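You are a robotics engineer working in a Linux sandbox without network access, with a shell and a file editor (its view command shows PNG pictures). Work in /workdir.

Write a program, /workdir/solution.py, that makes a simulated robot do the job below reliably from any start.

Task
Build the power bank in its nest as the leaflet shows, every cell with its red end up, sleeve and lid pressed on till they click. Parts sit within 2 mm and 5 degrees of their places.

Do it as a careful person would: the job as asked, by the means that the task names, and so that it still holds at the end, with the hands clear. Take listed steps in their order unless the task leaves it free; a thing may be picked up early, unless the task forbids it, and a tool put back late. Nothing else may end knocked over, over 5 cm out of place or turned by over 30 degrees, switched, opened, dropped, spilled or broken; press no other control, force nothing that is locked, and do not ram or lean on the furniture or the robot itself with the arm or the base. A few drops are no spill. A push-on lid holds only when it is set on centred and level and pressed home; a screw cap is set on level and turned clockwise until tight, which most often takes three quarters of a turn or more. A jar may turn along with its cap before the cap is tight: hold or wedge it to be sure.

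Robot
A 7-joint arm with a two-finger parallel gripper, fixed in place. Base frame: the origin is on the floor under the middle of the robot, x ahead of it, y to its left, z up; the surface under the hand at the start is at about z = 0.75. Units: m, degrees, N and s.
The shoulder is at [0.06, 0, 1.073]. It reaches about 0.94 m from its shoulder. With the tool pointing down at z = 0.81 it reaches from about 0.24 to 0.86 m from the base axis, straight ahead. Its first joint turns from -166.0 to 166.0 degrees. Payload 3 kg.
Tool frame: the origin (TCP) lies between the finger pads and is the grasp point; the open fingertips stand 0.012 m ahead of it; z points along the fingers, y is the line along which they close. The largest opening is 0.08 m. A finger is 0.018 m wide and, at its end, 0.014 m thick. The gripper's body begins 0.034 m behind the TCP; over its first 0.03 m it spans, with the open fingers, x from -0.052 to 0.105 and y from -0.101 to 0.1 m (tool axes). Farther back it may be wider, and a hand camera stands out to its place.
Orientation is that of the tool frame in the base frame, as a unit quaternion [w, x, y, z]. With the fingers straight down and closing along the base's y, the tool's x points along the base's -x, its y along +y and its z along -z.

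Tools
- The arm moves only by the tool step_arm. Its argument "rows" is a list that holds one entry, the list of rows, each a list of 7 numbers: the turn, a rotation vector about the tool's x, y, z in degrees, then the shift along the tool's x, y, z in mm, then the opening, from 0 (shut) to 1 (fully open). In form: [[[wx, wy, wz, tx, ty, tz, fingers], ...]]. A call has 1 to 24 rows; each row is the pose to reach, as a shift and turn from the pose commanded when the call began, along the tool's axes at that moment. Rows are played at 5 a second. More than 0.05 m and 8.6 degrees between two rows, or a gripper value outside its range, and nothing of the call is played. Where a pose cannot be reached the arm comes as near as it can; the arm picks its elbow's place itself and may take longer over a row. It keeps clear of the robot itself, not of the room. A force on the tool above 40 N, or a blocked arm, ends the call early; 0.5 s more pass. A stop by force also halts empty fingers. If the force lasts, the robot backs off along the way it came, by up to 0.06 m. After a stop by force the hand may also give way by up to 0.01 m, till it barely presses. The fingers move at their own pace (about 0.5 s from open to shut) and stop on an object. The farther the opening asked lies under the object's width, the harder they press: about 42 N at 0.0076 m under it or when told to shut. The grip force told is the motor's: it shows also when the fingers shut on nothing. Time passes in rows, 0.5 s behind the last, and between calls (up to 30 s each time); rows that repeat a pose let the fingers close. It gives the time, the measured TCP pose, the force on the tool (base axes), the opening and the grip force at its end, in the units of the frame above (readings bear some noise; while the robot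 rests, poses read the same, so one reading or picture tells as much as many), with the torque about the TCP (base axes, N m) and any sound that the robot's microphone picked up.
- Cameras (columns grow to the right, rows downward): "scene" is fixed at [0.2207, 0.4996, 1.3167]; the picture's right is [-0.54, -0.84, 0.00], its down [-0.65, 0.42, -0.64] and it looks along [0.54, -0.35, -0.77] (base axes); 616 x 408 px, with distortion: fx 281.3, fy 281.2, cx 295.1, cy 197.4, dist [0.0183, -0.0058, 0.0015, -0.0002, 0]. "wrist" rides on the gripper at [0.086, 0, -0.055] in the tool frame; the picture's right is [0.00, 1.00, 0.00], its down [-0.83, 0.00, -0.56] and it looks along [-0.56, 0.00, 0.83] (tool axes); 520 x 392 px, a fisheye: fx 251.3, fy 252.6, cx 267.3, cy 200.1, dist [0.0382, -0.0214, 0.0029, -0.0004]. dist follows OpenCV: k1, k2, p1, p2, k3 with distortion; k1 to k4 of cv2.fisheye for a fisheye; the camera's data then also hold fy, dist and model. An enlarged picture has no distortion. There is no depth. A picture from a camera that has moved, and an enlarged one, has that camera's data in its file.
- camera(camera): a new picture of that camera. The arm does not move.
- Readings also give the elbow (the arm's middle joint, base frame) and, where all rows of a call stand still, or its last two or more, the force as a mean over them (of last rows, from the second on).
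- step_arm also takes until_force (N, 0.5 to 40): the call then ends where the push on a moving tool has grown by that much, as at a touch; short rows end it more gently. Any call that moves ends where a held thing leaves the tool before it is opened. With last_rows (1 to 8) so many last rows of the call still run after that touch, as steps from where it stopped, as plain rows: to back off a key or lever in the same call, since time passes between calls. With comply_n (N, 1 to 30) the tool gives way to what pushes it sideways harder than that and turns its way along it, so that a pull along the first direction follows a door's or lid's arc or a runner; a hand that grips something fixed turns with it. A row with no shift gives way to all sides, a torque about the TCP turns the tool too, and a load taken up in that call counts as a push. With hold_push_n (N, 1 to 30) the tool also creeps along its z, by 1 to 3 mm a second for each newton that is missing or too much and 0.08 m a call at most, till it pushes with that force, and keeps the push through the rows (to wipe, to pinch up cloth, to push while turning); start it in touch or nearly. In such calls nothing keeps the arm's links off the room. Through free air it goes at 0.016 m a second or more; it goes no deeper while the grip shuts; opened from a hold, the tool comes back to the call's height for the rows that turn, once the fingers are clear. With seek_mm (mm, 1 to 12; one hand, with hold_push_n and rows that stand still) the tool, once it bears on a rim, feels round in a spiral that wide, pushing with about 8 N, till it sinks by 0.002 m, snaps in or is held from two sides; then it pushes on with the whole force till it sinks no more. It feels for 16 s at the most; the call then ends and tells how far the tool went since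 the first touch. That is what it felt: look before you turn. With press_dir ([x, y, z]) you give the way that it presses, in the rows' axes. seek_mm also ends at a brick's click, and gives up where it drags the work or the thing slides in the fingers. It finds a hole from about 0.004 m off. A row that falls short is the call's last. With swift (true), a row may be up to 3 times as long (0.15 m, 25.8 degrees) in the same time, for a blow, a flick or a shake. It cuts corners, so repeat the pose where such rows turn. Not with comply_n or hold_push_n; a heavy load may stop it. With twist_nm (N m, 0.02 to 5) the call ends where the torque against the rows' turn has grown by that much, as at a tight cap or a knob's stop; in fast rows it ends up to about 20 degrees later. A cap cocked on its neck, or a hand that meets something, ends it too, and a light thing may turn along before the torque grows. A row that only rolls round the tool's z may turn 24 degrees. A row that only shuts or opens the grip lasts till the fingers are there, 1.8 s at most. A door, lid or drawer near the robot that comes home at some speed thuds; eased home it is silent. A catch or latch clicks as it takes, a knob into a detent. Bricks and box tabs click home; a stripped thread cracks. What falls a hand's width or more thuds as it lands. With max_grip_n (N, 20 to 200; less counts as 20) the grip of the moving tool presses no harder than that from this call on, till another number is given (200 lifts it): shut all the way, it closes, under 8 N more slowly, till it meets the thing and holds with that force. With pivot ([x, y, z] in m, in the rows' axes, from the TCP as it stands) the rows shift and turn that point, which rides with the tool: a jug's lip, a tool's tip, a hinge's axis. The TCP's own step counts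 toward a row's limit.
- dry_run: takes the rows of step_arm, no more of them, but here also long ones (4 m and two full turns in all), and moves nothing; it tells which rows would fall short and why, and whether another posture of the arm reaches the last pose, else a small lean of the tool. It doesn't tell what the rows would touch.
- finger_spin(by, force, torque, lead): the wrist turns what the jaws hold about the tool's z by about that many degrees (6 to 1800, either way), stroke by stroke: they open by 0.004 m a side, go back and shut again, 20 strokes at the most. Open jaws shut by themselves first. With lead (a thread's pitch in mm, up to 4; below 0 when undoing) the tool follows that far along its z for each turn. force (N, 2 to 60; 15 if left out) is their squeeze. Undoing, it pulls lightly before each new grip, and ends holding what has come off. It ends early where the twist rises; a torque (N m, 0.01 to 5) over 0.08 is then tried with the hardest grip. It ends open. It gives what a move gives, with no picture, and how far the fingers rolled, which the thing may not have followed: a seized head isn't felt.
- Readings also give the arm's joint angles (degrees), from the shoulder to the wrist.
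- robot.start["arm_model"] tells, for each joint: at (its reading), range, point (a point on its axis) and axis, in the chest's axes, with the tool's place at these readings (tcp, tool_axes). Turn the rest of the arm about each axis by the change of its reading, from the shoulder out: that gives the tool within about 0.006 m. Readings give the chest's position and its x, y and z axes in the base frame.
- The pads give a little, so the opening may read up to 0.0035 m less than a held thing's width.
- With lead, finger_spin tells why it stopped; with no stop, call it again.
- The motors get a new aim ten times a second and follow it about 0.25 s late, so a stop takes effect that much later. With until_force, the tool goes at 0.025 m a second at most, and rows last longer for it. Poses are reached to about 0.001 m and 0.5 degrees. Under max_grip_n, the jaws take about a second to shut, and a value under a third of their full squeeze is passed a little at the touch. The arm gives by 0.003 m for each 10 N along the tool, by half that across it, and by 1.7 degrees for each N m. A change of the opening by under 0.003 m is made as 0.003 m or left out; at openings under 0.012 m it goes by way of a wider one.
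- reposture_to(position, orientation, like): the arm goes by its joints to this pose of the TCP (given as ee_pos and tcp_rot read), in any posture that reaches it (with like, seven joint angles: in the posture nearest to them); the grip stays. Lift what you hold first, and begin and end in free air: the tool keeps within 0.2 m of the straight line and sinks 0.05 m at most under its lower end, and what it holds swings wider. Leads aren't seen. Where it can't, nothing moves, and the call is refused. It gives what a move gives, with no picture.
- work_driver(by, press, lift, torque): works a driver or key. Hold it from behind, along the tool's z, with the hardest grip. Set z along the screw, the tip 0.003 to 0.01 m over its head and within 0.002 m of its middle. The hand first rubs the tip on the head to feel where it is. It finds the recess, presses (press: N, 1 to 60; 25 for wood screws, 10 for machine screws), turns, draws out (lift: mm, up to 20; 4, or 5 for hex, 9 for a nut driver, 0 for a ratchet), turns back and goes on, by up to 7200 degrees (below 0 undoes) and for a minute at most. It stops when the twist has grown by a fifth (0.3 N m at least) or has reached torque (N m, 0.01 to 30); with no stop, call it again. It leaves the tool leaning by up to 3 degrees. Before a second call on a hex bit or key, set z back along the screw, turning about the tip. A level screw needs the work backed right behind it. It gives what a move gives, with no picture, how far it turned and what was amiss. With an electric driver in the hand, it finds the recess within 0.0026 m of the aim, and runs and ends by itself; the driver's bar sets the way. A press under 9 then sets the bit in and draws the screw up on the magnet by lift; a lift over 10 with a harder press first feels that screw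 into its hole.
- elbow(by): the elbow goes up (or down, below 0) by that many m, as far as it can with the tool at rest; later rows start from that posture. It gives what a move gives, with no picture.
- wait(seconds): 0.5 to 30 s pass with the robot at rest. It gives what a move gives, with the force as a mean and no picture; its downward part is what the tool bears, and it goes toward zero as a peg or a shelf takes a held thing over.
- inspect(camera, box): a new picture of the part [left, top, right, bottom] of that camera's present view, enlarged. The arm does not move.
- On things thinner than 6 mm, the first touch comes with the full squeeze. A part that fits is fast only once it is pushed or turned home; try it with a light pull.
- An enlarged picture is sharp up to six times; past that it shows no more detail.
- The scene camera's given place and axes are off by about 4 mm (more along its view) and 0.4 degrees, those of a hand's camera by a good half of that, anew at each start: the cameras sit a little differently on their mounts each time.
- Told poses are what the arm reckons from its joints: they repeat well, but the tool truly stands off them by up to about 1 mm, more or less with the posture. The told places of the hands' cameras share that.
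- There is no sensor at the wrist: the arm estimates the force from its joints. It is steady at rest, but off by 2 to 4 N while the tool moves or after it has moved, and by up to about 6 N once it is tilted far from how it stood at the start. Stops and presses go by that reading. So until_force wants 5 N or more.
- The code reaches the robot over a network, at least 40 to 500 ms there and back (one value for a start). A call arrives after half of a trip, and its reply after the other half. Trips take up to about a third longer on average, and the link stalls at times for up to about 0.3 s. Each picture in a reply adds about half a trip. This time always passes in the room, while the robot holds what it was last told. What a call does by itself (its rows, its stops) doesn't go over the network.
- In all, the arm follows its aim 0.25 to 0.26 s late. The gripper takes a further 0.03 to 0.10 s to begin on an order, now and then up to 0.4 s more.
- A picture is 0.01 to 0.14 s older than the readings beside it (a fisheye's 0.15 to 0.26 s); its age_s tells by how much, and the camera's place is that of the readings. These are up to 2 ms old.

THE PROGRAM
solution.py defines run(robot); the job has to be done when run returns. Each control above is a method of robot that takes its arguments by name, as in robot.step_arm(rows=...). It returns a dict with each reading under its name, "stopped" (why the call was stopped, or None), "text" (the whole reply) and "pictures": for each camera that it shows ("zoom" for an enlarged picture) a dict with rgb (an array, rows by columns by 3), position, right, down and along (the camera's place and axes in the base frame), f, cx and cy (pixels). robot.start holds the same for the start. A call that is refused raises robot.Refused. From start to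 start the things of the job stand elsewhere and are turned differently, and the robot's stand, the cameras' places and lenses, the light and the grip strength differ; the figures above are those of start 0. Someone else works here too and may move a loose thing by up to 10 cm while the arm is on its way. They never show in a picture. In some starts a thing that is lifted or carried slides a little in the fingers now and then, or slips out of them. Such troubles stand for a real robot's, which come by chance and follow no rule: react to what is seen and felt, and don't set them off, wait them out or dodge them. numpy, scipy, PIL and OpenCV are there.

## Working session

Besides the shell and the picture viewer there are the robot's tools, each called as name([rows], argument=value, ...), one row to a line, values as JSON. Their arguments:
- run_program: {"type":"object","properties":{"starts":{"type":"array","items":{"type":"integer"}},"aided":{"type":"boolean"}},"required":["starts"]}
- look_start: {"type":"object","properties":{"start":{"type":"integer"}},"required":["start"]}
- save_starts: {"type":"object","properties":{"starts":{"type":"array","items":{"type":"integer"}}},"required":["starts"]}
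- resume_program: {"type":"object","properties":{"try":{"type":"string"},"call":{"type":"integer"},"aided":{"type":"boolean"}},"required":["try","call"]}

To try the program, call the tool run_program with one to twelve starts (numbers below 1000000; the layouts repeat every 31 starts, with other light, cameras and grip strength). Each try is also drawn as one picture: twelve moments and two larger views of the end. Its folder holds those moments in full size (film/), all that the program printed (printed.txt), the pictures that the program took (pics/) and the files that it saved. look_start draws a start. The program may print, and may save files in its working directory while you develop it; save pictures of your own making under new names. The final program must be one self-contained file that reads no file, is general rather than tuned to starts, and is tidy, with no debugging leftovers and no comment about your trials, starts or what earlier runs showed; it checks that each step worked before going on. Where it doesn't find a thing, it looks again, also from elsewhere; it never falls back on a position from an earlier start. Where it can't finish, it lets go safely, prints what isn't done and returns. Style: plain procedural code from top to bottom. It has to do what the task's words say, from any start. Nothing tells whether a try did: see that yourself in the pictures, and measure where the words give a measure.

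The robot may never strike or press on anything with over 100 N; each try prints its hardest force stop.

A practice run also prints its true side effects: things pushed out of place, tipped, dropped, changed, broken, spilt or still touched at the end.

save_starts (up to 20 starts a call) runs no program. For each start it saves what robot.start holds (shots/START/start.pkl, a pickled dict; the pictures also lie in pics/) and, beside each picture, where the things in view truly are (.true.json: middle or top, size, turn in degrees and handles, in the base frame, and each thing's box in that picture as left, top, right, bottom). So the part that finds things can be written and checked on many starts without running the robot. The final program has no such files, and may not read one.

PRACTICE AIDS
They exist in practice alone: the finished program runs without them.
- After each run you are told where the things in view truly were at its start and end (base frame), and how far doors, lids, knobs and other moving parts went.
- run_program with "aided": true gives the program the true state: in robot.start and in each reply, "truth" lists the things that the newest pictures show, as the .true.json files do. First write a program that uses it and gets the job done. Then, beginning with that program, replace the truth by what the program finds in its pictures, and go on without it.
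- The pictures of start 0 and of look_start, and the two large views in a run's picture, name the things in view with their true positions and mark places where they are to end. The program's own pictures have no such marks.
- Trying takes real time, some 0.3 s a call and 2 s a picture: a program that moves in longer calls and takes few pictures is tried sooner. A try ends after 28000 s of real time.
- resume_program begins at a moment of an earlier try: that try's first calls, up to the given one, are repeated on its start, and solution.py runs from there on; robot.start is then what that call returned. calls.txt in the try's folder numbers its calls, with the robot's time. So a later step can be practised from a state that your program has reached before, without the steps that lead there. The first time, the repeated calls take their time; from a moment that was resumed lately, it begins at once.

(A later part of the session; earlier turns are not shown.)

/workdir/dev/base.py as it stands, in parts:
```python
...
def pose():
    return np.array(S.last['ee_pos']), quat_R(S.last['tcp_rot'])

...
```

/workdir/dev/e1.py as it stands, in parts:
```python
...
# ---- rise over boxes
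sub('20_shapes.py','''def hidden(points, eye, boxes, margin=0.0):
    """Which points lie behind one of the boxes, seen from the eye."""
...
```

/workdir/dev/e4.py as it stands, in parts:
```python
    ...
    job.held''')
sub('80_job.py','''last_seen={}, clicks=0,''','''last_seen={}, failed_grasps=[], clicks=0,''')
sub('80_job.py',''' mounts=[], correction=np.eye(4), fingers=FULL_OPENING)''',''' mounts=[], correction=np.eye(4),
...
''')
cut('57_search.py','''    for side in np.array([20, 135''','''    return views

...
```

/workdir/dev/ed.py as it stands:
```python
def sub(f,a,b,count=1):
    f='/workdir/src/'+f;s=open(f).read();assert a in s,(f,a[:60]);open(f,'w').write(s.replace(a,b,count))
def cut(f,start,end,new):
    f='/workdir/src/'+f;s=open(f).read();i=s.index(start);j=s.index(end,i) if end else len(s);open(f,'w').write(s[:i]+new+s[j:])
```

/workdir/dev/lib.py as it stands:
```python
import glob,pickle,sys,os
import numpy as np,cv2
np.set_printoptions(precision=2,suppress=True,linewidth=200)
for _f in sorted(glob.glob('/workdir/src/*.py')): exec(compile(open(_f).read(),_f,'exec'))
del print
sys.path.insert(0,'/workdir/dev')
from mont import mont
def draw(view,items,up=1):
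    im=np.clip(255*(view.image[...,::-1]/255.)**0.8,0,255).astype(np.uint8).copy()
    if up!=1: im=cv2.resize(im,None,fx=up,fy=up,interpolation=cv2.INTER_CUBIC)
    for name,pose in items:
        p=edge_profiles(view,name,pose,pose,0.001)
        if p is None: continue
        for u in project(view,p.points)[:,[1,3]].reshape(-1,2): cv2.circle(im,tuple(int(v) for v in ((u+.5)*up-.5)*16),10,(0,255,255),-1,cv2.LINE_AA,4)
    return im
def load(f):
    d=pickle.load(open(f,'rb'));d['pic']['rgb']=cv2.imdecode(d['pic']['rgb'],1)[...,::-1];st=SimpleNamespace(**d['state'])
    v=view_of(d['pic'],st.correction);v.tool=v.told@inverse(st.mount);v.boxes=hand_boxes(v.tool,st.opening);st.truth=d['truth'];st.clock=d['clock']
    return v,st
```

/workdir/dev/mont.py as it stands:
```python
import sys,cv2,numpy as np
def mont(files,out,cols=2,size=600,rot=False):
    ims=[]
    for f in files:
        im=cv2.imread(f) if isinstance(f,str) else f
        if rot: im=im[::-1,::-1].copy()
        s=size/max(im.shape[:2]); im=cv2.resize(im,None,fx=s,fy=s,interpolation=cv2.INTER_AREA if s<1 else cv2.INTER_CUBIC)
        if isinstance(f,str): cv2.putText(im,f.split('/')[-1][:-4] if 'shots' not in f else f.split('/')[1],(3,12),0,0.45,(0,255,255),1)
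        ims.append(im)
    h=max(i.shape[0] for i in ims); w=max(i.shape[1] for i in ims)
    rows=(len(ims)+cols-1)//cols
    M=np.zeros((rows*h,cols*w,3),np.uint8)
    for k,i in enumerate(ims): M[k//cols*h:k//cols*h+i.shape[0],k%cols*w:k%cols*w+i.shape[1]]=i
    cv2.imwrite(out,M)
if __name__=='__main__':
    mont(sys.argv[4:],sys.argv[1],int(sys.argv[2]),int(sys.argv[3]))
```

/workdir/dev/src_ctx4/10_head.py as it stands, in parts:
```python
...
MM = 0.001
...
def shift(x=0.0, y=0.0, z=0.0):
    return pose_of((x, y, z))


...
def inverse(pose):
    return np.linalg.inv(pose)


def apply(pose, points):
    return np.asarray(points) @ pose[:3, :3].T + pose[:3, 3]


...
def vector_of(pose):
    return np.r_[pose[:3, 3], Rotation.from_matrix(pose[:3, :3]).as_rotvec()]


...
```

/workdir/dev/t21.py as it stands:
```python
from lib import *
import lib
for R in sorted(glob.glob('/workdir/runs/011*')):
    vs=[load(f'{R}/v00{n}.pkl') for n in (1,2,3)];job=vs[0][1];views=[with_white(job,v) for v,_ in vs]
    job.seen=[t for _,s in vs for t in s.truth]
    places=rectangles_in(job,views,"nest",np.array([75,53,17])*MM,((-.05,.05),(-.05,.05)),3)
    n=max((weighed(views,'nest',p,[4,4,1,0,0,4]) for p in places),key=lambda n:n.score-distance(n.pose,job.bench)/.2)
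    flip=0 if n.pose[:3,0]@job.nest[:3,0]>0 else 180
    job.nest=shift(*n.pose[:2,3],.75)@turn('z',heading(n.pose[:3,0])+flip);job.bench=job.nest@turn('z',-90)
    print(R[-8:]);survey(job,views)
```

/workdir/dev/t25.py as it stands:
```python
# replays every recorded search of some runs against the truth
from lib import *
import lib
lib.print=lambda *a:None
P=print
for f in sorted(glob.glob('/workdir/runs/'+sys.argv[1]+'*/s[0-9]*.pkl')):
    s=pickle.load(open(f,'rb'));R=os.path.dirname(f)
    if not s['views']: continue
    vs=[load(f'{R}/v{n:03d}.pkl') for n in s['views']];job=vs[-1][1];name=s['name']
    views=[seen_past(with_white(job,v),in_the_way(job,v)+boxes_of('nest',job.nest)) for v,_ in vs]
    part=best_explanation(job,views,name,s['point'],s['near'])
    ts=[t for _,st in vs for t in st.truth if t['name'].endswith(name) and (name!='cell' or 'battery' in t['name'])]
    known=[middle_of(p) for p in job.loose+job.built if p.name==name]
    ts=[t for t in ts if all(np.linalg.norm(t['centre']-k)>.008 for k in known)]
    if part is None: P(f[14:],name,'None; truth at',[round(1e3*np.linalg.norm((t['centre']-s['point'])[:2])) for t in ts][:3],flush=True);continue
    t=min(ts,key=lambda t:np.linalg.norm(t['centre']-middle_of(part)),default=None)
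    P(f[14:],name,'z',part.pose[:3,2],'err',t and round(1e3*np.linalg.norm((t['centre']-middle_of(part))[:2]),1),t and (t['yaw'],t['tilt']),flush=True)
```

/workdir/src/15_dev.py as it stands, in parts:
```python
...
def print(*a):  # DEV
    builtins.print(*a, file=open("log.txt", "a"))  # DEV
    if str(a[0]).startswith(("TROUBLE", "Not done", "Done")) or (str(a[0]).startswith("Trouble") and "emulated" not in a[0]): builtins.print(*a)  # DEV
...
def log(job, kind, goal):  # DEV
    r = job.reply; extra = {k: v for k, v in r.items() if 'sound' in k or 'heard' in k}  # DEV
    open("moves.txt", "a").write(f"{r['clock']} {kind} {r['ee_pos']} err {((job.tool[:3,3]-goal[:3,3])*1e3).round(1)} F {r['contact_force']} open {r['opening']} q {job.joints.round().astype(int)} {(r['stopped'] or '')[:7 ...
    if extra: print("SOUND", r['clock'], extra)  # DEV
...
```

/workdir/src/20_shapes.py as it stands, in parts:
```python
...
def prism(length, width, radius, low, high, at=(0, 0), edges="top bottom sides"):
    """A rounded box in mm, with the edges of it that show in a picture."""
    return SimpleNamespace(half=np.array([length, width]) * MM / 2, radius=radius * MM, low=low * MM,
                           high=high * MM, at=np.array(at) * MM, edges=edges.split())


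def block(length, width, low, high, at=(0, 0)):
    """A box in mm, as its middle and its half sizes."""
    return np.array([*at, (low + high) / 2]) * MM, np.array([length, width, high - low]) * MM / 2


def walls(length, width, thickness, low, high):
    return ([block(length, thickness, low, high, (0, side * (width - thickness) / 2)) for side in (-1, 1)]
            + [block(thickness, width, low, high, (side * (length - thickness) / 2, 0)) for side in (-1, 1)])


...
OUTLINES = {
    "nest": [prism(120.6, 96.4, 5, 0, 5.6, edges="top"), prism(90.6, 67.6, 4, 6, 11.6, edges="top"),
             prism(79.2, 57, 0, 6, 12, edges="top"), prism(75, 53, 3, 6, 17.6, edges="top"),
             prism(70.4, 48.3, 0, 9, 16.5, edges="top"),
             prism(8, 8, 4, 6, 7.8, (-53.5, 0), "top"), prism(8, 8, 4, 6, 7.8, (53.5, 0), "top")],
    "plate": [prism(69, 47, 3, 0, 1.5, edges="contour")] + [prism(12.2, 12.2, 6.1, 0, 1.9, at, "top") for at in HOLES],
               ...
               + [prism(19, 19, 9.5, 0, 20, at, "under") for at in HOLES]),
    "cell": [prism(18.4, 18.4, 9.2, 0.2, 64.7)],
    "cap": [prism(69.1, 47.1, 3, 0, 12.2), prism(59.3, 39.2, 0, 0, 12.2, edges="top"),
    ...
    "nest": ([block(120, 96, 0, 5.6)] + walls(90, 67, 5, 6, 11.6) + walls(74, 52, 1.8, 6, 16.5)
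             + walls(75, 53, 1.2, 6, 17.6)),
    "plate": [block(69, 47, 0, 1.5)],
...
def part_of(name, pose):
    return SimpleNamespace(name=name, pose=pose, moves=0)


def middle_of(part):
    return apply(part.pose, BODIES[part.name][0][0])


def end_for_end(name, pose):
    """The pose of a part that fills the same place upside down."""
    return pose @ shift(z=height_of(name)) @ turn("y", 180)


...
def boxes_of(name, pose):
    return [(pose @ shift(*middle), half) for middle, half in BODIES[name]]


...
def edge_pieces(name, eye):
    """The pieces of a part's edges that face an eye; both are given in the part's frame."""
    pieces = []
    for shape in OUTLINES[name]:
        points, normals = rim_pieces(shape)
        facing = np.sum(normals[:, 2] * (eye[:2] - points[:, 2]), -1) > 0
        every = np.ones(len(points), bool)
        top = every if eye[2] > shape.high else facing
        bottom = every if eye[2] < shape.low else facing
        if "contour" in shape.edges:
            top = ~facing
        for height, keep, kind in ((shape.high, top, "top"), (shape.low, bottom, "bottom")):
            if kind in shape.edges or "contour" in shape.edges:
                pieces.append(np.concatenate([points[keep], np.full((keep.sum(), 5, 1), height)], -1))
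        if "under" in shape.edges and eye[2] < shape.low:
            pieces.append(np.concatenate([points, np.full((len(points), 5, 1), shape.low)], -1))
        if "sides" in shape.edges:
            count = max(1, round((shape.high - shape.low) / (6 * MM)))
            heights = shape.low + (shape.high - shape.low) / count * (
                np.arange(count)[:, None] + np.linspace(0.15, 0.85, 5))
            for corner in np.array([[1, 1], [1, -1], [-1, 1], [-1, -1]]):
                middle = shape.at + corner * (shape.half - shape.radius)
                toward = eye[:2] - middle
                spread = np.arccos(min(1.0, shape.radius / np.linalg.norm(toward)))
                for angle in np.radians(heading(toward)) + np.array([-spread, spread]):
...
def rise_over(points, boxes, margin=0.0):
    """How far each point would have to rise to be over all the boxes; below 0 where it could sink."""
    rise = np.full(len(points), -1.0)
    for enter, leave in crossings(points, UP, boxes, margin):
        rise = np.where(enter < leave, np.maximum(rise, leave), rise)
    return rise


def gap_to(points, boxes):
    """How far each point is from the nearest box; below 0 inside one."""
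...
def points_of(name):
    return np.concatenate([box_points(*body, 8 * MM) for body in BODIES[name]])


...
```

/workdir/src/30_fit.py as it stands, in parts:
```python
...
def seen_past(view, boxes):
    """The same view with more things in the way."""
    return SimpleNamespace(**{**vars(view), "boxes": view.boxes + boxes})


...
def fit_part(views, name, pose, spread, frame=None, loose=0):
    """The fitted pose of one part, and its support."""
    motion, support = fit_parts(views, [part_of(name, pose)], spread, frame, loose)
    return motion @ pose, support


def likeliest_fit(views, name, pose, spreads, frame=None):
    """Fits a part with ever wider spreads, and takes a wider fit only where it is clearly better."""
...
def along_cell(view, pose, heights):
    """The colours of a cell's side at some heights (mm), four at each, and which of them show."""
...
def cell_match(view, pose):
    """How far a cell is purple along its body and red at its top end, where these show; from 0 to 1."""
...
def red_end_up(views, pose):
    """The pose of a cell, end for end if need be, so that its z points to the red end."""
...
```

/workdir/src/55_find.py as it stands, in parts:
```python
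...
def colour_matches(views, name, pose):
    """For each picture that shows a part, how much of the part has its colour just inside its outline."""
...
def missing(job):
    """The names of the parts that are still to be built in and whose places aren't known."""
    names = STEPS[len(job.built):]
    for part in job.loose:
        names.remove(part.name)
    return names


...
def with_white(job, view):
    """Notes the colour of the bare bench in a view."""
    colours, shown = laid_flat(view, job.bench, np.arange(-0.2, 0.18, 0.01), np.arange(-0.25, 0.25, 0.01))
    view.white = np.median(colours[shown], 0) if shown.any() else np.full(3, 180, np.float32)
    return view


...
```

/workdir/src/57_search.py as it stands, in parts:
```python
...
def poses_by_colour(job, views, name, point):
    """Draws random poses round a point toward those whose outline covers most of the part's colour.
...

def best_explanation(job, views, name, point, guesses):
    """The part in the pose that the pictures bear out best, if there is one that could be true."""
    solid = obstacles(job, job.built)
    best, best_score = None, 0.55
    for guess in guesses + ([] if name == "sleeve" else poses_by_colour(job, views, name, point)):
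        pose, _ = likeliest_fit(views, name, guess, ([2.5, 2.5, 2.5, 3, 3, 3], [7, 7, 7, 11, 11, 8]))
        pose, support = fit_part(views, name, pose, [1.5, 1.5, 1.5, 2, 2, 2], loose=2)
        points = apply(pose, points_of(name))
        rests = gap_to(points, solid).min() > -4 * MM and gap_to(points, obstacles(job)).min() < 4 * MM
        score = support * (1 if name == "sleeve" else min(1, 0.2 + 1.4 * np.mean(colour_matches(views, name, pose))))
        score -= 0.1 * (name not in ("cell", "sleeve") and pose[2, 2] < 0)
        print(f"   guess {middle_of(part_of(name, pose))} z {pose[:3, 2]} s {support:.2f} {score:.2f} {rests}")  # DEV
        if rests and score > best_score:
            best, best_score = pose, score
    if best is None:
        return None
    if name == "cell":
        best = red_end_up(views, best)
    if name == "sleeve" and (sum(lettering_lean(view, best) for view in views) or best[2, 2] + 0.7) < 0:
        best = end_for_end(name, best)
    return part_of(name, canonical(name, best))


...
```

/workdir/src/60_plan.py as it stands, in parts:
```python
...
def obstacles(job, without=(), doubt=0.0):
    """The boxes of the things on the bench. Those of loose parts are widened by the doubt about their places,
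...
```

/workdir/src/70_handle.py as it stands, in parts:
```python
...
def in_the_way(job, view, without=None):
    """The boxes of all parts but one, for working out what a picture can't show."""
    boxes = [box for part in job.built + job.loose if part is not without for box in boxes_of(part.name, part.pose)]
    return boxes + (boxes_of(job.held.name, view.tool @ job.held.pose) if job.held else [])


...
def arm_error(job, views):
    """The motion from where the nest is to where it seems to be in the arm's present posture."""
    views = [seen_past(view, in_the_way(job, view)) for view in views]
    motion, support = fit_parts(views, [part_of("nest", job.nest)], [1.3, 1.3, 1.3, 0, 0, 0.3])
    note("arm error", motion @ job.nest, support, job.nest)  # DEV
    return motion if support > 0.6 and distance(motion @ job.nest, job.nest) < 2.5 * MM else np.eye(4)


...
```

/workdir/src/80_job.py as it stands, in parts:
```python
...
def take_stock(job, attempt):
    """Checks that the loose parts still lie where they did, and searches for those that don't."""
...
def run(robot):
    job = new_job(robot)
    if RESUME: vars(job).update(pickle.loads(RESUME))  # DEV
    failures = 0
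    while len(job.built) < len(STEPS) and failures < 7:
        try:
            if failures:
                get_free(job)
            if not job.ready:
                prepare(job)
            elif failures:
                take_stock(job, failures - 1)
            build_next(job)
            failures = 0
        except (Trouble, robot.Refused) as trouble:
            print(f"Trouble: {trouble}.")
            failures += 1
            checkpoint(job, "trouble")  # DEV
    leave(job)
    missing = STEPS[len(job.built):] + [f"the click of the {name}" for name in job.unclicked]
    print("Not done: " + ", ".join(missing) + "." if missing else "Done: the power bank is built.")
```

View /workdir/pics/a.png

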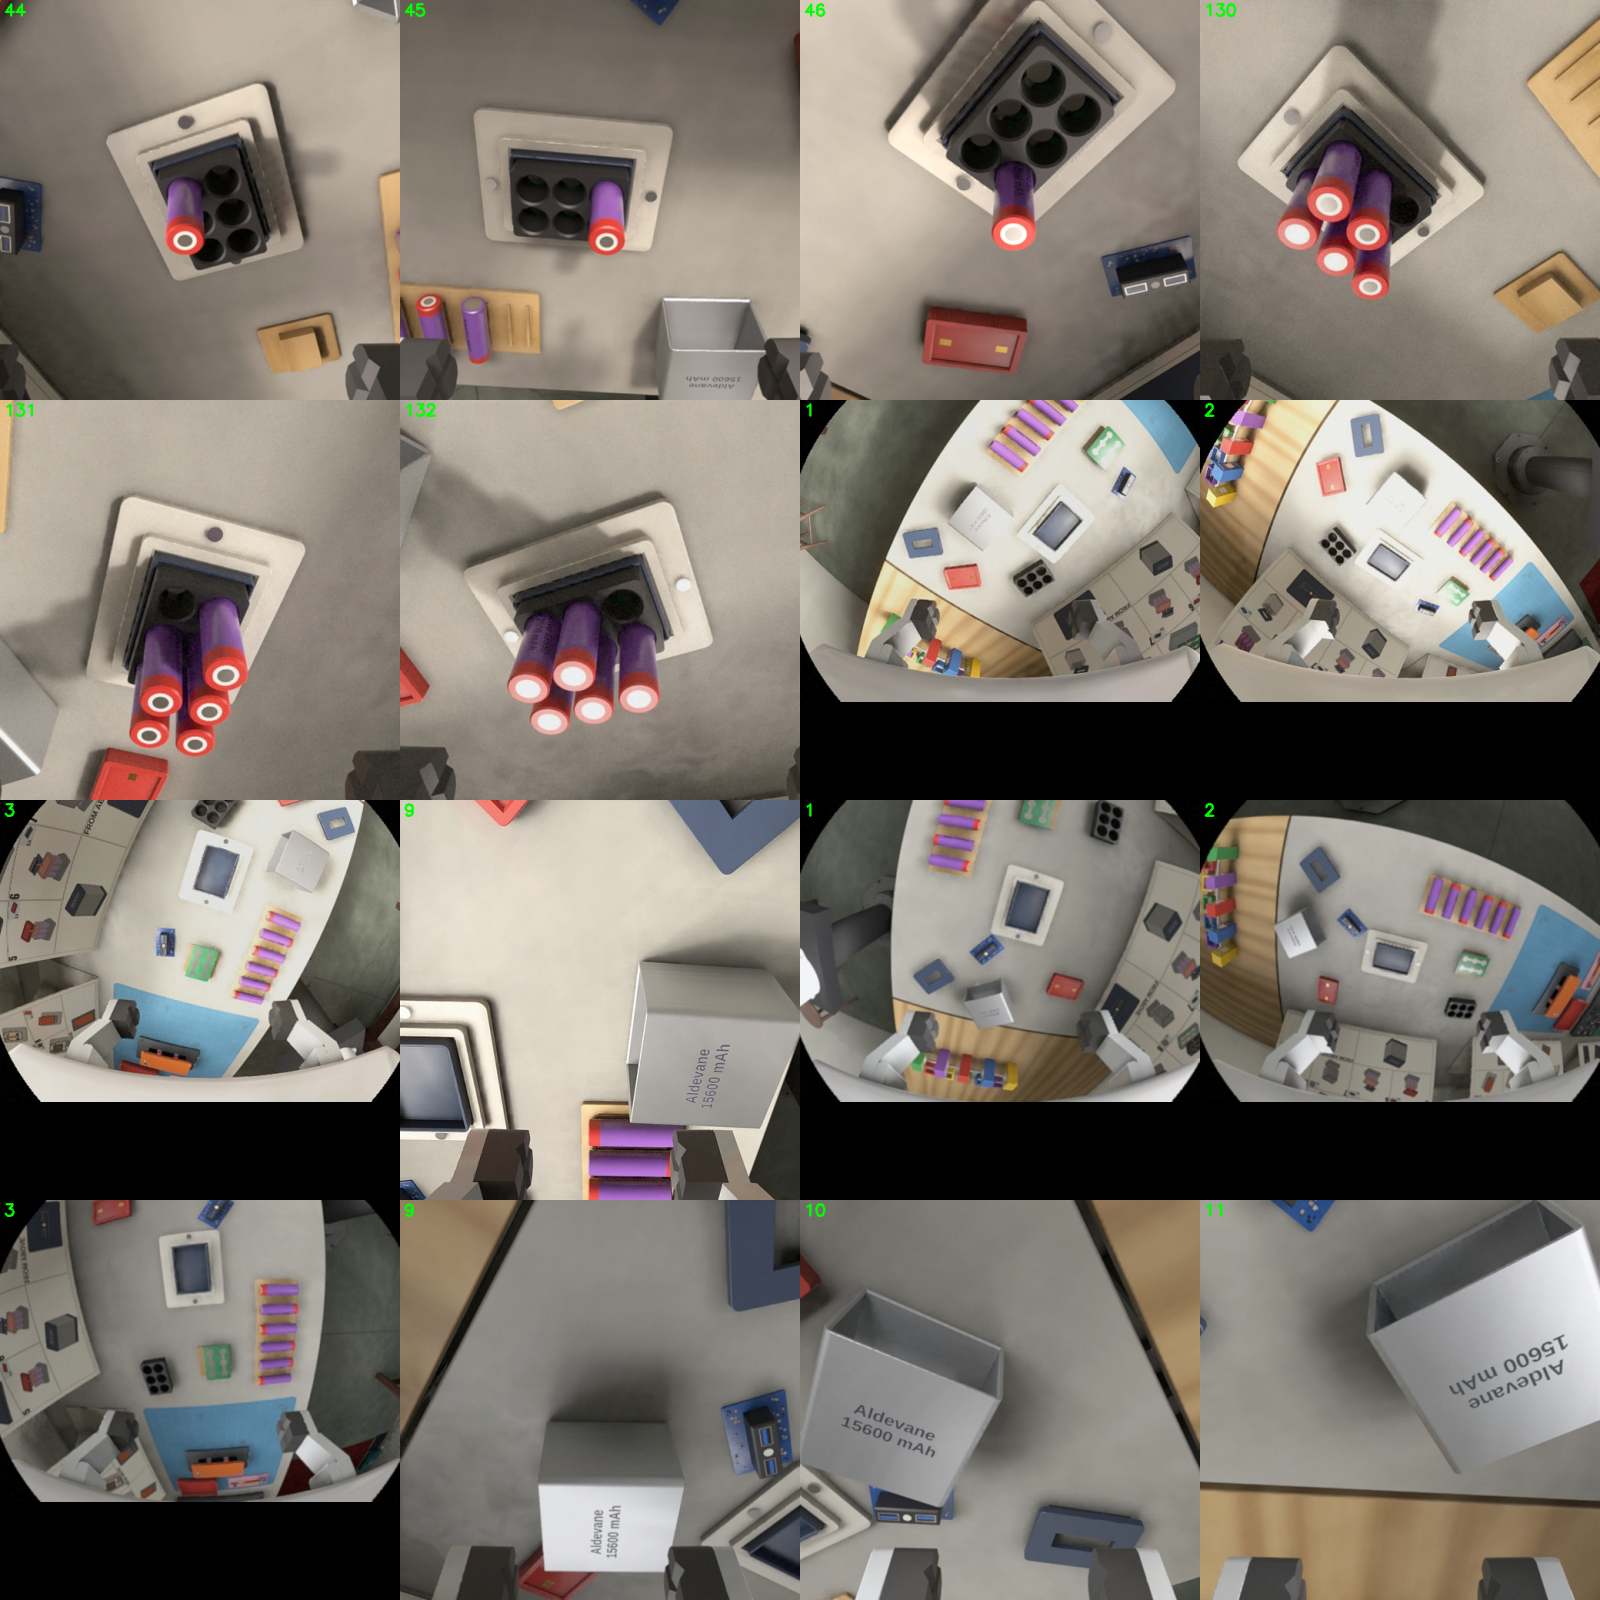

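```bash
cd /workdir/dev; cat > t26.py <<'E'
from lib import *
ims=[]
for f in sys.argv[1:]:
    f='/workdir/runs/'+f+'.pkl';s=pickle.load(open(f,'rb'));R=os.path.dirname(f)
    vs=[load(f'{R}/v{n:03d}.pkl') for n in s['views']];job=vs[-1][1];name=s['name']
    views=[seen_past(with_white(job,v),in_the_way(job,v)+boxes_of('nest',job.nest)) for v,_ in vs]
    part=best_explanation(job,views,name,s['point'],s['near'])
    if part is None: print('None');continue
    print(middle_of(part).round(4).tolist(),part.pose[:3,2])
    for v in views:
        if name=='cell':
            c,sh=along_cell(v,part.pose,[3,5,60,62]);print((np.log(c/v.white)@[1,0,-1]*sh).round(1),v.white,cell_match(v,part.pose),cell_match(v,end_for_end(name,part.pose)))
        print(fit_part([v],name,part.pose,[.3]*6)[1],colour_matches([v],name,part.pose))
        ims.append(draw(v,[(name,part.pose)]))
mont(ims,'/workdir/pics/a.png',3,520)
E
python3 t26.py 012_start100/s046 012_start94/s132; cat mock.txt
```

```text
   guess [0.257 0.558 0.811] z [-0.004  0.022  1.   ] s 0.46 0.40 True
   guess [0.257 0.557 0.793] z [-0.006  0.016  1.   ] s 0.72 0.71 True
   guess [0.257 0.557 0.786] z [ 0.011 -0.01  -1.   ] s 0.74 0.74 True
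   guess [0.257 0.557 0.786] z [-0.01   0.008  1.   ] s 0.68 0.68 True
   guess [0.257 0.557 0.786] z [-0.01   0.015  1.   ] s 0.72 0.72 True
   guess [0.257 0.557 0.786] z [ 0.01  -0.015 -1.   ] s 0.79 0.79 True
   guess [0.257 0.557 0.786] z [ 0.009 -0.014 -1.   ] s 0.75 0.75 True
   guess [0.257 0.557 0.786] z [-0.009  0.013  1.   ] s 0.69 0.69 True
[0.257, 0.557, 0.7864] [ 0.01  -0.015 -1.   ]
[-0.3 -0.3 -0.2 -0.3 -0.4 -0.4 -0.2 -0.4 -0.  -0.  -0.  -0.  -0.  -0.  -0.  -0. ] [104.656  95.414  82.912] 1.0 0.08823529411764706
0.875 [np.float32(0.7522205)]
[-0.4 -0.4 -0.4 -0.3 -0.4 -0.4 -0.4 -0.4 -0.  -0.  -0.  -0.  -0.  -0.  -0.  -0. ] [135.219 119.398 105.281] 1.0 0.08823529411764706
0.875 [np.float32(0.63269097)]
[-0.1 -0.3 -0.4 -0.2 -0.1 -0.4 -0.4 -0.2 -0.  -0.  -0.  -0.  -0.  -0.  -0.  -0. ] [125.    111.344 100.765] 0.8823529411764706 0.08823529411764706
0.625 [np.float32(0.6149773)]
   guess [0.706 0.306 0.796] z [ 0.012 -0.042  0.999] s 0.58 0.58 True
[0.7059, 0.3058, 0.7962] [-0.012  0.042 -0.999]
[-0.3 -0.3 -0.1 -0.1  0.  -0.3 -0.1 -0.1 -0.  -0.  -0.  -0.  -0.  -0.  -0.  -0. ] [122.348 109.062  95.108] 0.1875 0.1
0.42485989523785456 [np.float32(0.20677741)]
[-0.3 -0.4 -0.3 -0.5 -0.3 -0.4 -0.4 -0.5 -0.  -0.  -0.  -0.  -0.  -0.  -0.  -0. ] [126.246 109.369  99.432] 0.47619047619047616 0.08823529411764706
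0.7277664707175323 [np.float32(0.77994037)]
[-0.3 -0.3 -0.3 -0.3 -0.2 -0.4 -0.3 -0.3 -0.   0.  -0.  -0.   0.   0.  -0.  -0. ] [129.746 118.121 107.574] 0.47619047619047616 0.08823529411764706
0.7249355518392154 [np.float32(0.7365072)]
0 57s pla>12^4 spa~6 spa>0^7 cel cel>0^5 cel cel>6^9 cel cel>12^9 cel~2 cel>12^9 cel cel>12^9 cel cel>11^9 cap~2>0^9 boa~4>0^10 sle sle sle>0^11 lid>1^11
1 52s boa~4 pla>12^4 spa>0^3 cel cel>0^5 cel cel>11^9 cel cel>12^9 cel cel>11^9 cel cel>11^9 cel~1 cel>11^9 cap>0^9 boa>0^10 sle~2 sle sle>0^11 lid>1^11
```

View /workdir/pics/a.png

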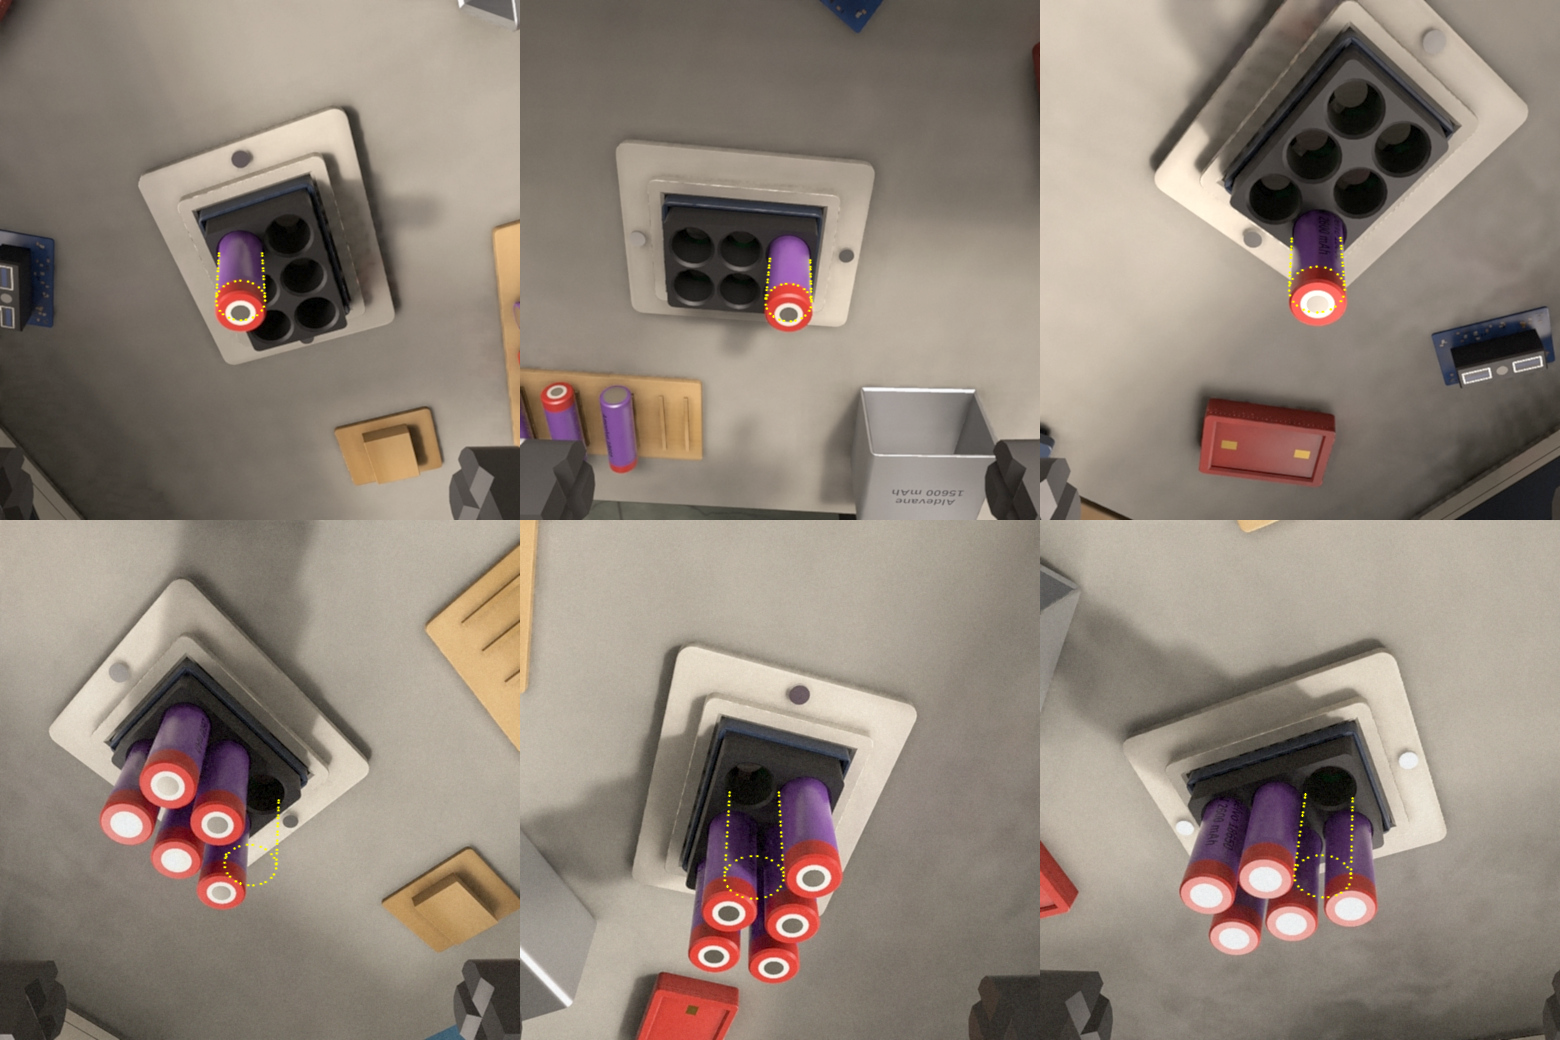

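```bash
cd /workdir/dev; cat > e5.py <<'E'
from ed import *
sub('20_shapes.py','"cell": [prism(18.4, 18.4, 9.2, 0.2, 64.7)],','"cell": [prism(18.4, 18.4, 9.2, 0.2, 64.7), prism(18.4, 18.4, 9.2, 57, 64.7, edges="band")],')
sub('20_shapes.py','''        if "under" in shape.edges and eye[2] < shape.low:
            pieces.append(np.concatenate([points, np.full((len(points), 5, 1), shape.low)], -1))
''','')
cut('20_shapes.py','''        every = np.ones(len(points), bool)''','''        if "sides" in shape.edges:''','''        over, under = eye[2] > shape.high, eye[2] < shape.low
        kinds = {"top": [(shape.high, facing | over)], "bottom": [(shape.low, facing | under)],
                 "contour": [(shape.high, ~facing), (shape.low, facing | under)],
                 "band": [(shape.low, facing)], "under": [(shape.low, np.full(len(points), under))]}
        for height, keep in (ring for kind in shape.edges for ring in kinds.get(kind, [])):
            pieces.append(np.concatenate([points[keep], np.full((keep.sum(), 5, 1), height)], -1))
''')
sub('20_shapes.py','''+ walls(75, 53, 1.2, 6, 17.6)),''','''+ walls(75, 53, 1.2, 6, 17.6) + [block(70, 48, 6, 8.8)]),''')
cut('57_search.py','def best_explanation','''    if name == "sleeve" and (sum''','''def best_explanation(job, views, name, point, guesses):
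    """The part in the pose that the pictures bear out best, if there is one that could be true."""
    solid = obstacles(job, job.built)
    best, best_score = None, 0.55
    for guess in guesses + ([] if name == "sleeve" else poses_by_colour(job, views, name, point)):
        pose, _ = likeliest_fit(views, name, guess, ([2.5, 2.5, 2.5, 3, 3, 3], [7, 7, 7, 11, 11, 8]))
        pose = red_end_up(views, pose) if name == "cell" else pose
        pose, score = fit_part(views, name, pose, [1.5, 1.5, 1.5, 2, 2, 2], loose=2)
        support = score  # DEV
        if name == "cell":
            score *= min(1, 0.1 + np.mean([cell_match(view, pose) for view in views]))
        elif name != "sleeve":
            score *= min(1, 0.2 + 1.4 * np.mean(colour_matches(views, name, pose)))
            score -= 0.1 * (pose[2, 2] < 0)
        points = apply(pose, points_of(name))
        rests = gap_to(points, solid).min() > -4 * MM and gap_to(points, obstacles(job)).min() < 4 * MM
        print(f"   guess {middle_of(part_of(name, pose))} z {pose[:3, 2]} s {support:.2f} {score:.2f} {rests}")  # DEV
        if rests and score > best_score:
            best, best_score = pose, score
    if best is None:
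        return None
''')
sub('80_job.py','''                take_stock(job, failures - 1)
''','''                take_stock(job, failures - 1)
            if missing(job):
                take_stock(job, failures + 1)
''')
E
python3 e5.py; cat > t27.py <<'E'
from lib import *
import re
res={}
for R in sorted(glob.glob('/workdir/runs/012*')):
    L=open(R+'/log.txt').read()
    for m in list(re.finditer(r'view (\d+) t=\S+\n  fit (cell) (\[.*?\]) d',L))[:6]:
        v,st=load(f'{R}/v{int(m.group(1)):03d}.pkl');logged=np.array(eval(m.group(3)))
        part=min((p for p in st.loose if p.name=='cell'),key=lambda p:np.linalg.norm(p.pose[:3,3]-logged))
        v=seen_past(v,in_the_way(st,v,part));keep=OUTLINES['cell'];OUTLINES['cell']=keep[:1]
        pose,s=fit_part([v],'cell',part.pose,[3,3,.5,0,0,3]);OUTLINES['cell']=keep
        if s<.85: continue
        z=np.arange(50,62,.1);c,sh=along_cell(v,pose,z);r=(np.log(c)@[1,0,-1]).reshape(-1,4).mean(1)
        res.setdefault(R[-8:],[]).append(round(z[np.gradient(ndimage.gaussian_filter1d(r,2)).argmax()],1))
for k,x in res.items(): print(k,np.array(x))
E
python3 t27.py
```

```text
start100 [57.1 57.2 56.7 56.9 57.3 57.4]
start118 [57.5 57.  57.5 56.5 57. ]
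start121 [57.  57.2 57.5 57.2 57.4 57.3]
start123 [57.4 57.2 57.4 57.5 57.5 57.5]
_start94 [57.4 56.7 56.9 57.5 57.4 57.4]
_start96 [57.4 57.3 57.  57.3 57.2]
_start98 [57.5 57.1 57.3 57.  56.9 57. ]
```

```bash
cd /workdir/dev; sed -i 's/9.2, 57, 64.7/9.2, 57.2, 64.7/' ../src/20_shapes.py; export OMP_NUM_THREADS=1 OPENBLAS_NUM_THREADS=1
cat > t28.py <<'E'
# replays held fits and seated cell fits, and compares with the log
from lib import *
import lib,re
out={}
for R in sorted(glob.glob('/workdir/runs/'+sys.argv[1]+'*')):
    L=open(R+'/log.txt').read()
    for m in re.finditer(r'view (\d+) t=\S+\n  fit held (\w+) (\[.*?\]) d .* s (\S+)\n',L):
        n,name=int(m.group(1)),m.group(2)
        if '96' in R and n>100: continue
        v,st=load(f'{R}/v{n:03d}.pkl');v.boxes+=[b for p in st.built+st.loose for b in boxes_of(p.name,p.pose)]
        pose,s=likeliest_fit([v],name,v.tool@st.held.expected,([0.8, 0.5, 0.8, 0.4, 0.7, 0.5], [3, 0.7, 3, 0.6, 4, 0.7], [10, 1, 10, 1.5, 16, 1.5]),v.tool@shift(z=6*MM))
        d=1e3*np.linalg.norm((inverse(v.tool)@pose)[:3,3]-eval(m.group(3)));out.setdefault('held '+name,[]).append((s,float(m.group(4)),d))
        if d>.8 or s<.7: print(R[-8:],n,'held',name,round(s,2),m.group(4),round(d,1))
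    for m in re.finditer(r'view (\d+) t=\S+\n  fit arm error.*\n  fit seated cell (\[.*?\]) d .* s (\S+)\n',L):
        n=int(m.group(1));v,job=load(f'{R}/v{n:03d}.pkl');job.held=None;part=job.loose[-1];lib.note=lambda *a:None
        error=arm_error(job,[v]);v=seen_past(v,in_the_way(job,v,part)+boxes_of('nest',job.nest))
        pose,s=likeliest_fit([v],'cell',error@part.pose,([1, 1, 0.6, 0.7, 0.7, 1], [3, 3, 4, 4, 4, 4], [9, 9, 12, 11, 11, 11]))
        d=1e3*np.linalg.norm((inverse(error)@pose)[:3,3]-eval(m.group(2)));out.setdefault('seated',[]).append((s,float(m.group(3)),d))
        if d>.8 or s<.7 or cell_match(v,pose)<.8: print(R[-8:],n,'seated',round(s,2),m.group(3),round(d,1),cell_match(v,pose),(inverse(error)@pose)[2,3].round(4).item())
for k,a in out.items(): a=np.array(a);print(k,len(a),np.percentile(a[:,0],[0,10,50]),np.percentile(a[:,1],[0,10,50]),np.percentile(a[:,2],[50,90,100]))
E
python3 t28.py 01; python3 t23.py 012; python3 t21.py | cut -c1-200 | grep -v ^survey; python3 t25.py 012 | grep -v "err [01]\.[0-9] "; python3 t26.py 012_start100/s046 012_start96/s074 | grep -v guess
```

```text
_start65 41 held cell 1.0 0.91 7.8
_start65 42 held cell 1.0 0.74 7.8
_start65 44 held cell 1.0 0.83 1.7
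_start65 72 held cell 0.83 0.58 1.2
_start65 85 held cell 1.0 1.00 1.7
_start65 86 held cell 0.92 0.63 0.9
_start65 36 seated 0.81 0.85 1.2 1.0 0.7608
_start69 35 held cell 1.0 0.93 0.8
_start69 38 held cell 0.66 0.64 0.2
_start69 43 held cell 1.0 0.99 0.9
_start69 54 held cell 0.58 0.77 22.9
_start69 64 held cell 0.83 0.80 19.3
_start69 66 held cell 0.86 0.83 12.8
_start69 68 held cell 0.7 0.83 17.1
_start69 48 seated 0.77 0.88 0.9 1.0 0.7609
_start69 56 seated 0.17 0.17 0.0 1.0 0.7611
_start69 69 seated 0.0 0.00 0.1 1.0 0.7613
_start87 50 held cell 0.83 0.62 1.9
_start87 54 held cell 1.0 0.86 1.1
_start87 56 held cell 0.97 0.96 0.8
_start87 36 seated 0.77 0.58 5.5 1.0 0.761
_start90 28 held cell 1.0 1.00 0.8
_start90 30 held cell 0.97 0.88 0.9
_start90 37 held cell 0.78 0.74 1.4
_start90 57 held cell 0.9 0.85 1.0
_start90 33 seated 0.97 1.00 1.4 1.0 0.7617
start100 47 seated 0.94 0.85 3.5 0.9047619047619048 0.7601
start118 96 held cell 1.0 1.00 0.9
start118 110 held cell 0.88 1.00 1.0
start118 58 seated 0.97 0.88 1.2 1.0 0.7625
start118 71 seated 0.93 0.85 1.5 0.9523809523809523 0.7625
start121 89 held cell 0.93 1.00 0.8
start121 102 held cell 0.97 0.96 1.5
start121 73 seated 0.74 0.92 0.8 1.0 0.7622
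start121 91 seated 0.87 0.79 3.1 1.0 0.7621
start121 92 seated 0.94 0.88 1.1 1.0 0.763
start121 98 seated 0.97 0.81 2.1 1.0 0.7618
start121 104 seated 0.87 0.79 3.5 1.0 0.7621
start121 105 seated 0.94 0.92 1.1 0.9047619047619048 0.7629
_start94 29 seated 0.87 0.88 1.0 1.0 0.7613
_start94 90 seated 0.81 0.74 1.0 1.0 0.7614
_start96 89 held cell 1.0 1.00 0.8
_start96 95 held cell 1.0 0.96 0.9
_start96 98 held cell 1.0 0.98 1.6
_start96 100 held cell 1.0 0.92 2.0
held board 13 [0.921 0.947 0.974] [0.92 0.95 0.97] [0.059 0.074 0.078]
held plate 15 [0.93  0.959 0.972] [0.93  0.954 0.97 ] [0.056 0.063 0.068]
held spacer 19 [0.868 0.881 0.923] [0.85 0.89 0.92] [0.044 0.07  0.077]
held cell 152 [0.583 0.876 0.99 ] [0.48 0.83 0.96] [ 0.202  1.036 22.869]
held cap 16 [0.876 0.886 0.938] [0.87 0.87 0.94] [0.053 0.066 0.082]
held sleeve 22 [0.796 0.855 0.938] [0.78  0.863 0.935] [0.054 0.065 0.068]
seated 54 [0.    0.744 0.866] [0.   0.74 0.85] [0.241 1.435 5.521]
held lid 10 [0.846 0.858 0.918] [0.86 0.86 0.91] [0.038 0.079 0.252]
012_start121 121 sleeve | s 0.88 m 0.75 err 0.6 | s 0.88 m 0.75 err 0.6
012_start96 31 spacer | s 0.93 m 1.39 err 2.1 | s 0.93 m 1.39 err 2.1
012_start96 81 cell | s 0.64 m 0.43 err 9.1 | s 0.70 m 0.09 err 11.9
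012_start96 88 cell | s 0.84 m 0.65 err 1.2 | s 0.87 m 0.65 err 1.2
board 7 support [0.92  0.935 0.989] match [1.161 1.166 1.277] err [0.821 1.242]
cell 111 support [0.7   0.95  0.977] match [0.088 0.931 1.   ] err [0.703 1.306]
lid 7 support [0.931 0.936 0.964] match [1.355 1.381 1.4  ] err [0.787 1.191]
plate 11 support [0.971 0.972 0.983] match [1.215 1.399 1.4  ] err [0.879 1.118]
sleeve 12 support [0.807 0.838 0.947] match [0.748 0.959 1.306] err [0.675 1.103]
cap 7 support [0.943 0.962 0.989] match [1.345 1.347 1.4  ] err [0.755 1.189]
spacer 15 support [0.894 0.91  0.968] match [1.147 1.168 1.257] err [0.742 1.465]
start100
errors  pla 1/0 cel 2/-0 cel 2/-1 cel 2/-0 lid 3/0 cel 2/-0 cel 3/-0 boa 2/-1 cel 2/-0 sle 3/-0 cap 3/-1 spa 1/-1
start103
errors  pla 2/0 cel 2/-0 cel 4/-0 cel 2/-1 cel 2/-0 cel 1/-0 lid 0/0 cel 2/0 boa 2/1 cap 1/0 sle 1/90 spa 5/0
start118
errors  lid 4/-0 cel 5/0 cel 3/-0 boa 3/-0 cel 4/-0 cel 4/-0 pla 4/0 cel 5/0 cel 4/-1 sle 3/270 cap 0/-0 spa 2/-1
start121
errors  pla 1/-0 cel 1/-0 cel 1/-0 cel 1/-1 cel 2/-0 lid 3/0 cel 2/-0 cel 1/-0 boa 2/-0 sle 3/-90 cap 3/-0 spa 1/-4
start123
errors  pla 2/0 cel 3/-0 cel 2/-0 boa 1/-0 cel 1/-0 cel 2/-1 cap 2/-0 sle 2/-0 cel 2/-0 cel 2/-0 lid 4/-0 spa 1/1
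_start94
errors  pla 2/0 cel 2/-0 cel 2/-0 cel 3/-0 lid 2/-0 sle 2/180 boa 1/1 cel 2/-0 cel 2/-0 cel 3/0 cap 1/1 spa 2/0
_start96
errors  cel 2/-0 pla 2/-0 cel 1/-1 cel 1/-0 lid 2/-0 cel 4/-1 cel 2/-0 boa 2/-0 cel 2/-0 sle 5/90 cap 4/0 spa 2/-1
_start98
errors  pla 2/-0 cel 3/-0 cel 2/-0 cel 2/-0 cap 1/-0 lid 2/-1 cel 3/-0 cel 3/-0 boa 1/-0 cel 2/-0 sle 1/181 spa 3/-0
012_start118/s010.pkl sleeve None; truth at [56, 56, 56]
012_start118/s013.pkl sleeve None; truth at [171, 171, 171]
012_start118/s080.pkl cell None; truth at [154, 154, 154]
012_start94/s099.pkl cell None; truth at [353, 353, 353]
012_start94/s102.pkl cell None; truth at [220, 220, 220]
012_start94/s105.pkl cell None; truth at [213, 213, 213]
012_start94/s111.pkl cell None; truth at [353, 353, 353]
012_start94/s114.pkl cell None; truth at [220, 220, 220]
012_start94/s120.pkl cell None; truth at [353, 353, 353]
012_start94/s123.pkl cell None; truth at [220, 220, 220]
012_start94/s129.pkl cell None; truth at [353, 353, 353]
012_start94/s132.pkl cell None; truth at [220, 220, 220]
012_start94/s138.pkl cell None; truth at [353, 353, 353]
012_start94/s141.pkl cell None; truth at [220, 220, 220]
012_start94/s147.pkl cell None; truth at [353, 353, 353]
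012_start94/s150.pkl cell None; truth at [220, 220, 220]
012_start96/s011.pkl sleeve None; truth at [55, 55, 55]
012_start96/s014.pkl sleeve None; truth at [61, 61, 61]
012_start96/s017.pkl sleeve None; truth at [307, 307, 307]
012_start96/s080.pkl cell None; truth at [42, 73, 42]
[0.257, 0.557, 0.7864] [ 0.01  -0.015 -1.   ]
[-0.3 -0.3 -0.2 -0.3 -0.4 -0.4 -0.2 -0.4 -0.  -0.  -0.  -0.  -0.  -0.  -0.  -0. ] [104.656  95.414  82.912] 1.0 0.08823529411764706
0.875 [np.float32(0.7522205)]
[-0.4 -0.4 -0.4 -0.3 -0.4 -0.4 -0.4 -0.4 -0.  -0.  -0.  -0.  -0.  -0.  -0.  -0. ] [135.219 119.398 105.281] 1.0 0.08823529411764706
0.875 [np.float32(0.63269097)]
[-0.1 -0.3 -0.4 -0.2 -0.1 -0.4 -0.4 -0.2 -0.  -0.  -0.  -0.  -0.  -0.  -0.  -0. ] [125.    111.344 100.765] 0.8823529411764706 0.08823529411764706
0.625 [np.float32(0.6149773)]
[0.6771, 0.3568, 0.7929] [-0.005 -0.003  1.   ]
[-0.  -0.  -0.  -0.  -0.  -0.  -0.  -0.   0.6  1.   1.2  0.8  0.7  1.   1.2  0.8] [114.812 112.625 106.031] 1.0 0.16666666666666666
0.8214285714285714 [np.float32(0.5035651)]
[-0.  -0.  -0.  -0.  -0.  -0.  -0.  -0.   1.1  1.2  1.2  1.   1.2  1.2  1.2  1.2] [114.327 106.036  98.031] 1.0 0.16666666666666666
1.0 [np.float32(0.55948806)]
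[-0.  -0.  -0.  -0.  -0.  -0.  -0.  -0.   1.1  1.2  1.1  0.7  1.1  1.2  1.1  0.7] [111.    106.216 101.194] 1.0 0.5
0.84375 [np.float32(0.59405935)]
```

```bash
cd /workdir/dev; python3 - <<'E'
from ed import *
sub('57_search.py','rests = gap_to(points, solid).min() > -4 * MM and','rests = rise_over(points, solid, -1.5 * MM).max() < 2 * MM and')
E
cat > t29.py <<'E'
from lib import *
ims=[];R=None
for a in sys.argv[1:]:
    if '_' in a: R='/workdir/runs/'+a;continue
    v,st=load(f'{R}/v{int(a):03d}.pkl');v.boxes+=[b for p in st.built+st.loose for b in boxes_of(p.name,p.pose)];name=st.held.name
    pose,s=likeliest_fit([v],name,v.tool@st.held.expected,([0.8, 0.5, 0.8, 0.4, 0.7, 0.5], [3, 0.7, 3, 0.6, 4, 0.7], [10, 1, 10, 1.5, 16, 1.5]),v.tool@shift(z=6*MM))
    print(a,round(s,2),vector_of(inverse(v.tool)@pose@inverse(st.held.expected))*[1e3,1e3,1e3,57,57,57],cell_match(v,pose));ims.append(draw(v,[(name,pose)]))
mont(ims,'/workdir/pics/a.png',4,420)
E
python3 t29.py 010_start69 38 53 54 55 63 64 65 66 67 68 010_start65 41 72 2>&1 | tail -14; grep -A1 -E "view (5[2-6]|6[2-9]) " ../runs/010_start69/log.txt | grep -v "^--" | cut -c1-130
```

```text
38 0.66 [ 0.059  0.03   0.06  -0.004 -0.009  0.004] 1.0
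53 0.96 [ 0.521 -0.184 -0.603  0.297 -1.333 -0.266] 1.0
54 0.58 [-0.022 -0.047 -0.041  0.008  0.004 -0.009] 0.8461538461538461
55 0.56 [ 0.032  0.085  0.136 -0.022 -0.03   0.071] 0.9375
63 0.84 [ 0.054 -0.147  0.015  0.052  0.027 -0.072] 1.0
64 0.83 [-0.036 -0.059  0.175  0.011  0.11  -0.012] 1.0
65 0.61 [-0.035  0.046 -0.021 -0.01   0.009  0.03 ] 0.9230769230769231
66 0.86 [-0.141 -0.099  0.055  0.008  0.1   -0.035] 1.0
67 0.59 [ 0.057  0.019  0.05   0.    -0.025  0.007] 0.7692307692307693
68 0.7 [ 0.058  0.005  0.089 -0.001 -0.027  0.005] 0.7692307692307693
41 1.0 [ 2.623  0.069 -1.511 -0.122 -9.222  0.088] 1.0
72 0.83 [-0.097  0.095 -0.146 -0.017  0.014  0.021] 0.9230769230769231
  view 52 t=441.0
  fit cell [0.0466, 0.5792, 0.7633] d [ 0.5 -0.7 -0. ] [0.  0.  0.5] s 0.85
  view 53 t=460.5
  fit held cell [0.0417, -0.0007, 0.0517] d [-0.6 -0.6  0.2] [ 0.3 -0.9 -0.3] s 0.96
  view 54 t=464.9
  fit held cell [0.0594, 0.0007, 0.0362] d [ 17.6   1.4 -15.5] [-0.5 15.1  0.7] s 0.77
  view 55 t=466.4
  fit arm error [0.2335, 0.5647, 0.7504] d [-0.2 -0.5 -0. ] [ 0.  0. -0.] s 0.75
  view 56 t=480.1
  fit arm error [0.2338, 0.5647, 0.7504] d [ 0.1 -0.5 -0. ] [ 0.   0.  -0.1] s 0.70
  view 62 t=545.4
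  fit cell [0.0231, 0.6034, 0.7633] d [ 0.8 -0.7 -0.1] [0.  0.  0.4] s 0.84
  view 63 t=564.8
  fit held cell [0.0425, -0.0007, 0.0518] d [ 0.1 -0.2 -0. ] [ 0.   0.  -0.1] s 0.81
  view 64 t=569.2
  fit held cell [0.0575, -0.0002, 0.0397] d [ 15.    0.5 -12. ] [-0.2  9.   0.2] s 0.80
  view 65 t=570.7
  fit arm error [0.2337, 0.5648, 0.7503] d [-0.  -0.4 -0.1] [ 0.  0. -0.] s 0.76
  view 66 t=579.1
  fit held cell [0.0672, -0.0002, 0.0315] d [ 9.7 -0.  -8.2] [-0.1  4.8  0. ] s 0.83
  view 67 t=580.6
  fit arm error [0.2337, 0.5648, 0.7503] d [-0.  -0.4 -0.1] [ 0.  0. -0.] s 0.76
  view 68 t=593.4
  fit held cell [0.0794, 0.0014, 0.0197] d [ 12.1   1.6 -11.8] [0.1 7.4 0.8] s 0.83
  view 69 t=607.7
  fit arm error [0.2334, 0.564, 0.7506] d [-0.3 -1.2  0.2] [0. 0. 0.] s 0.83
```

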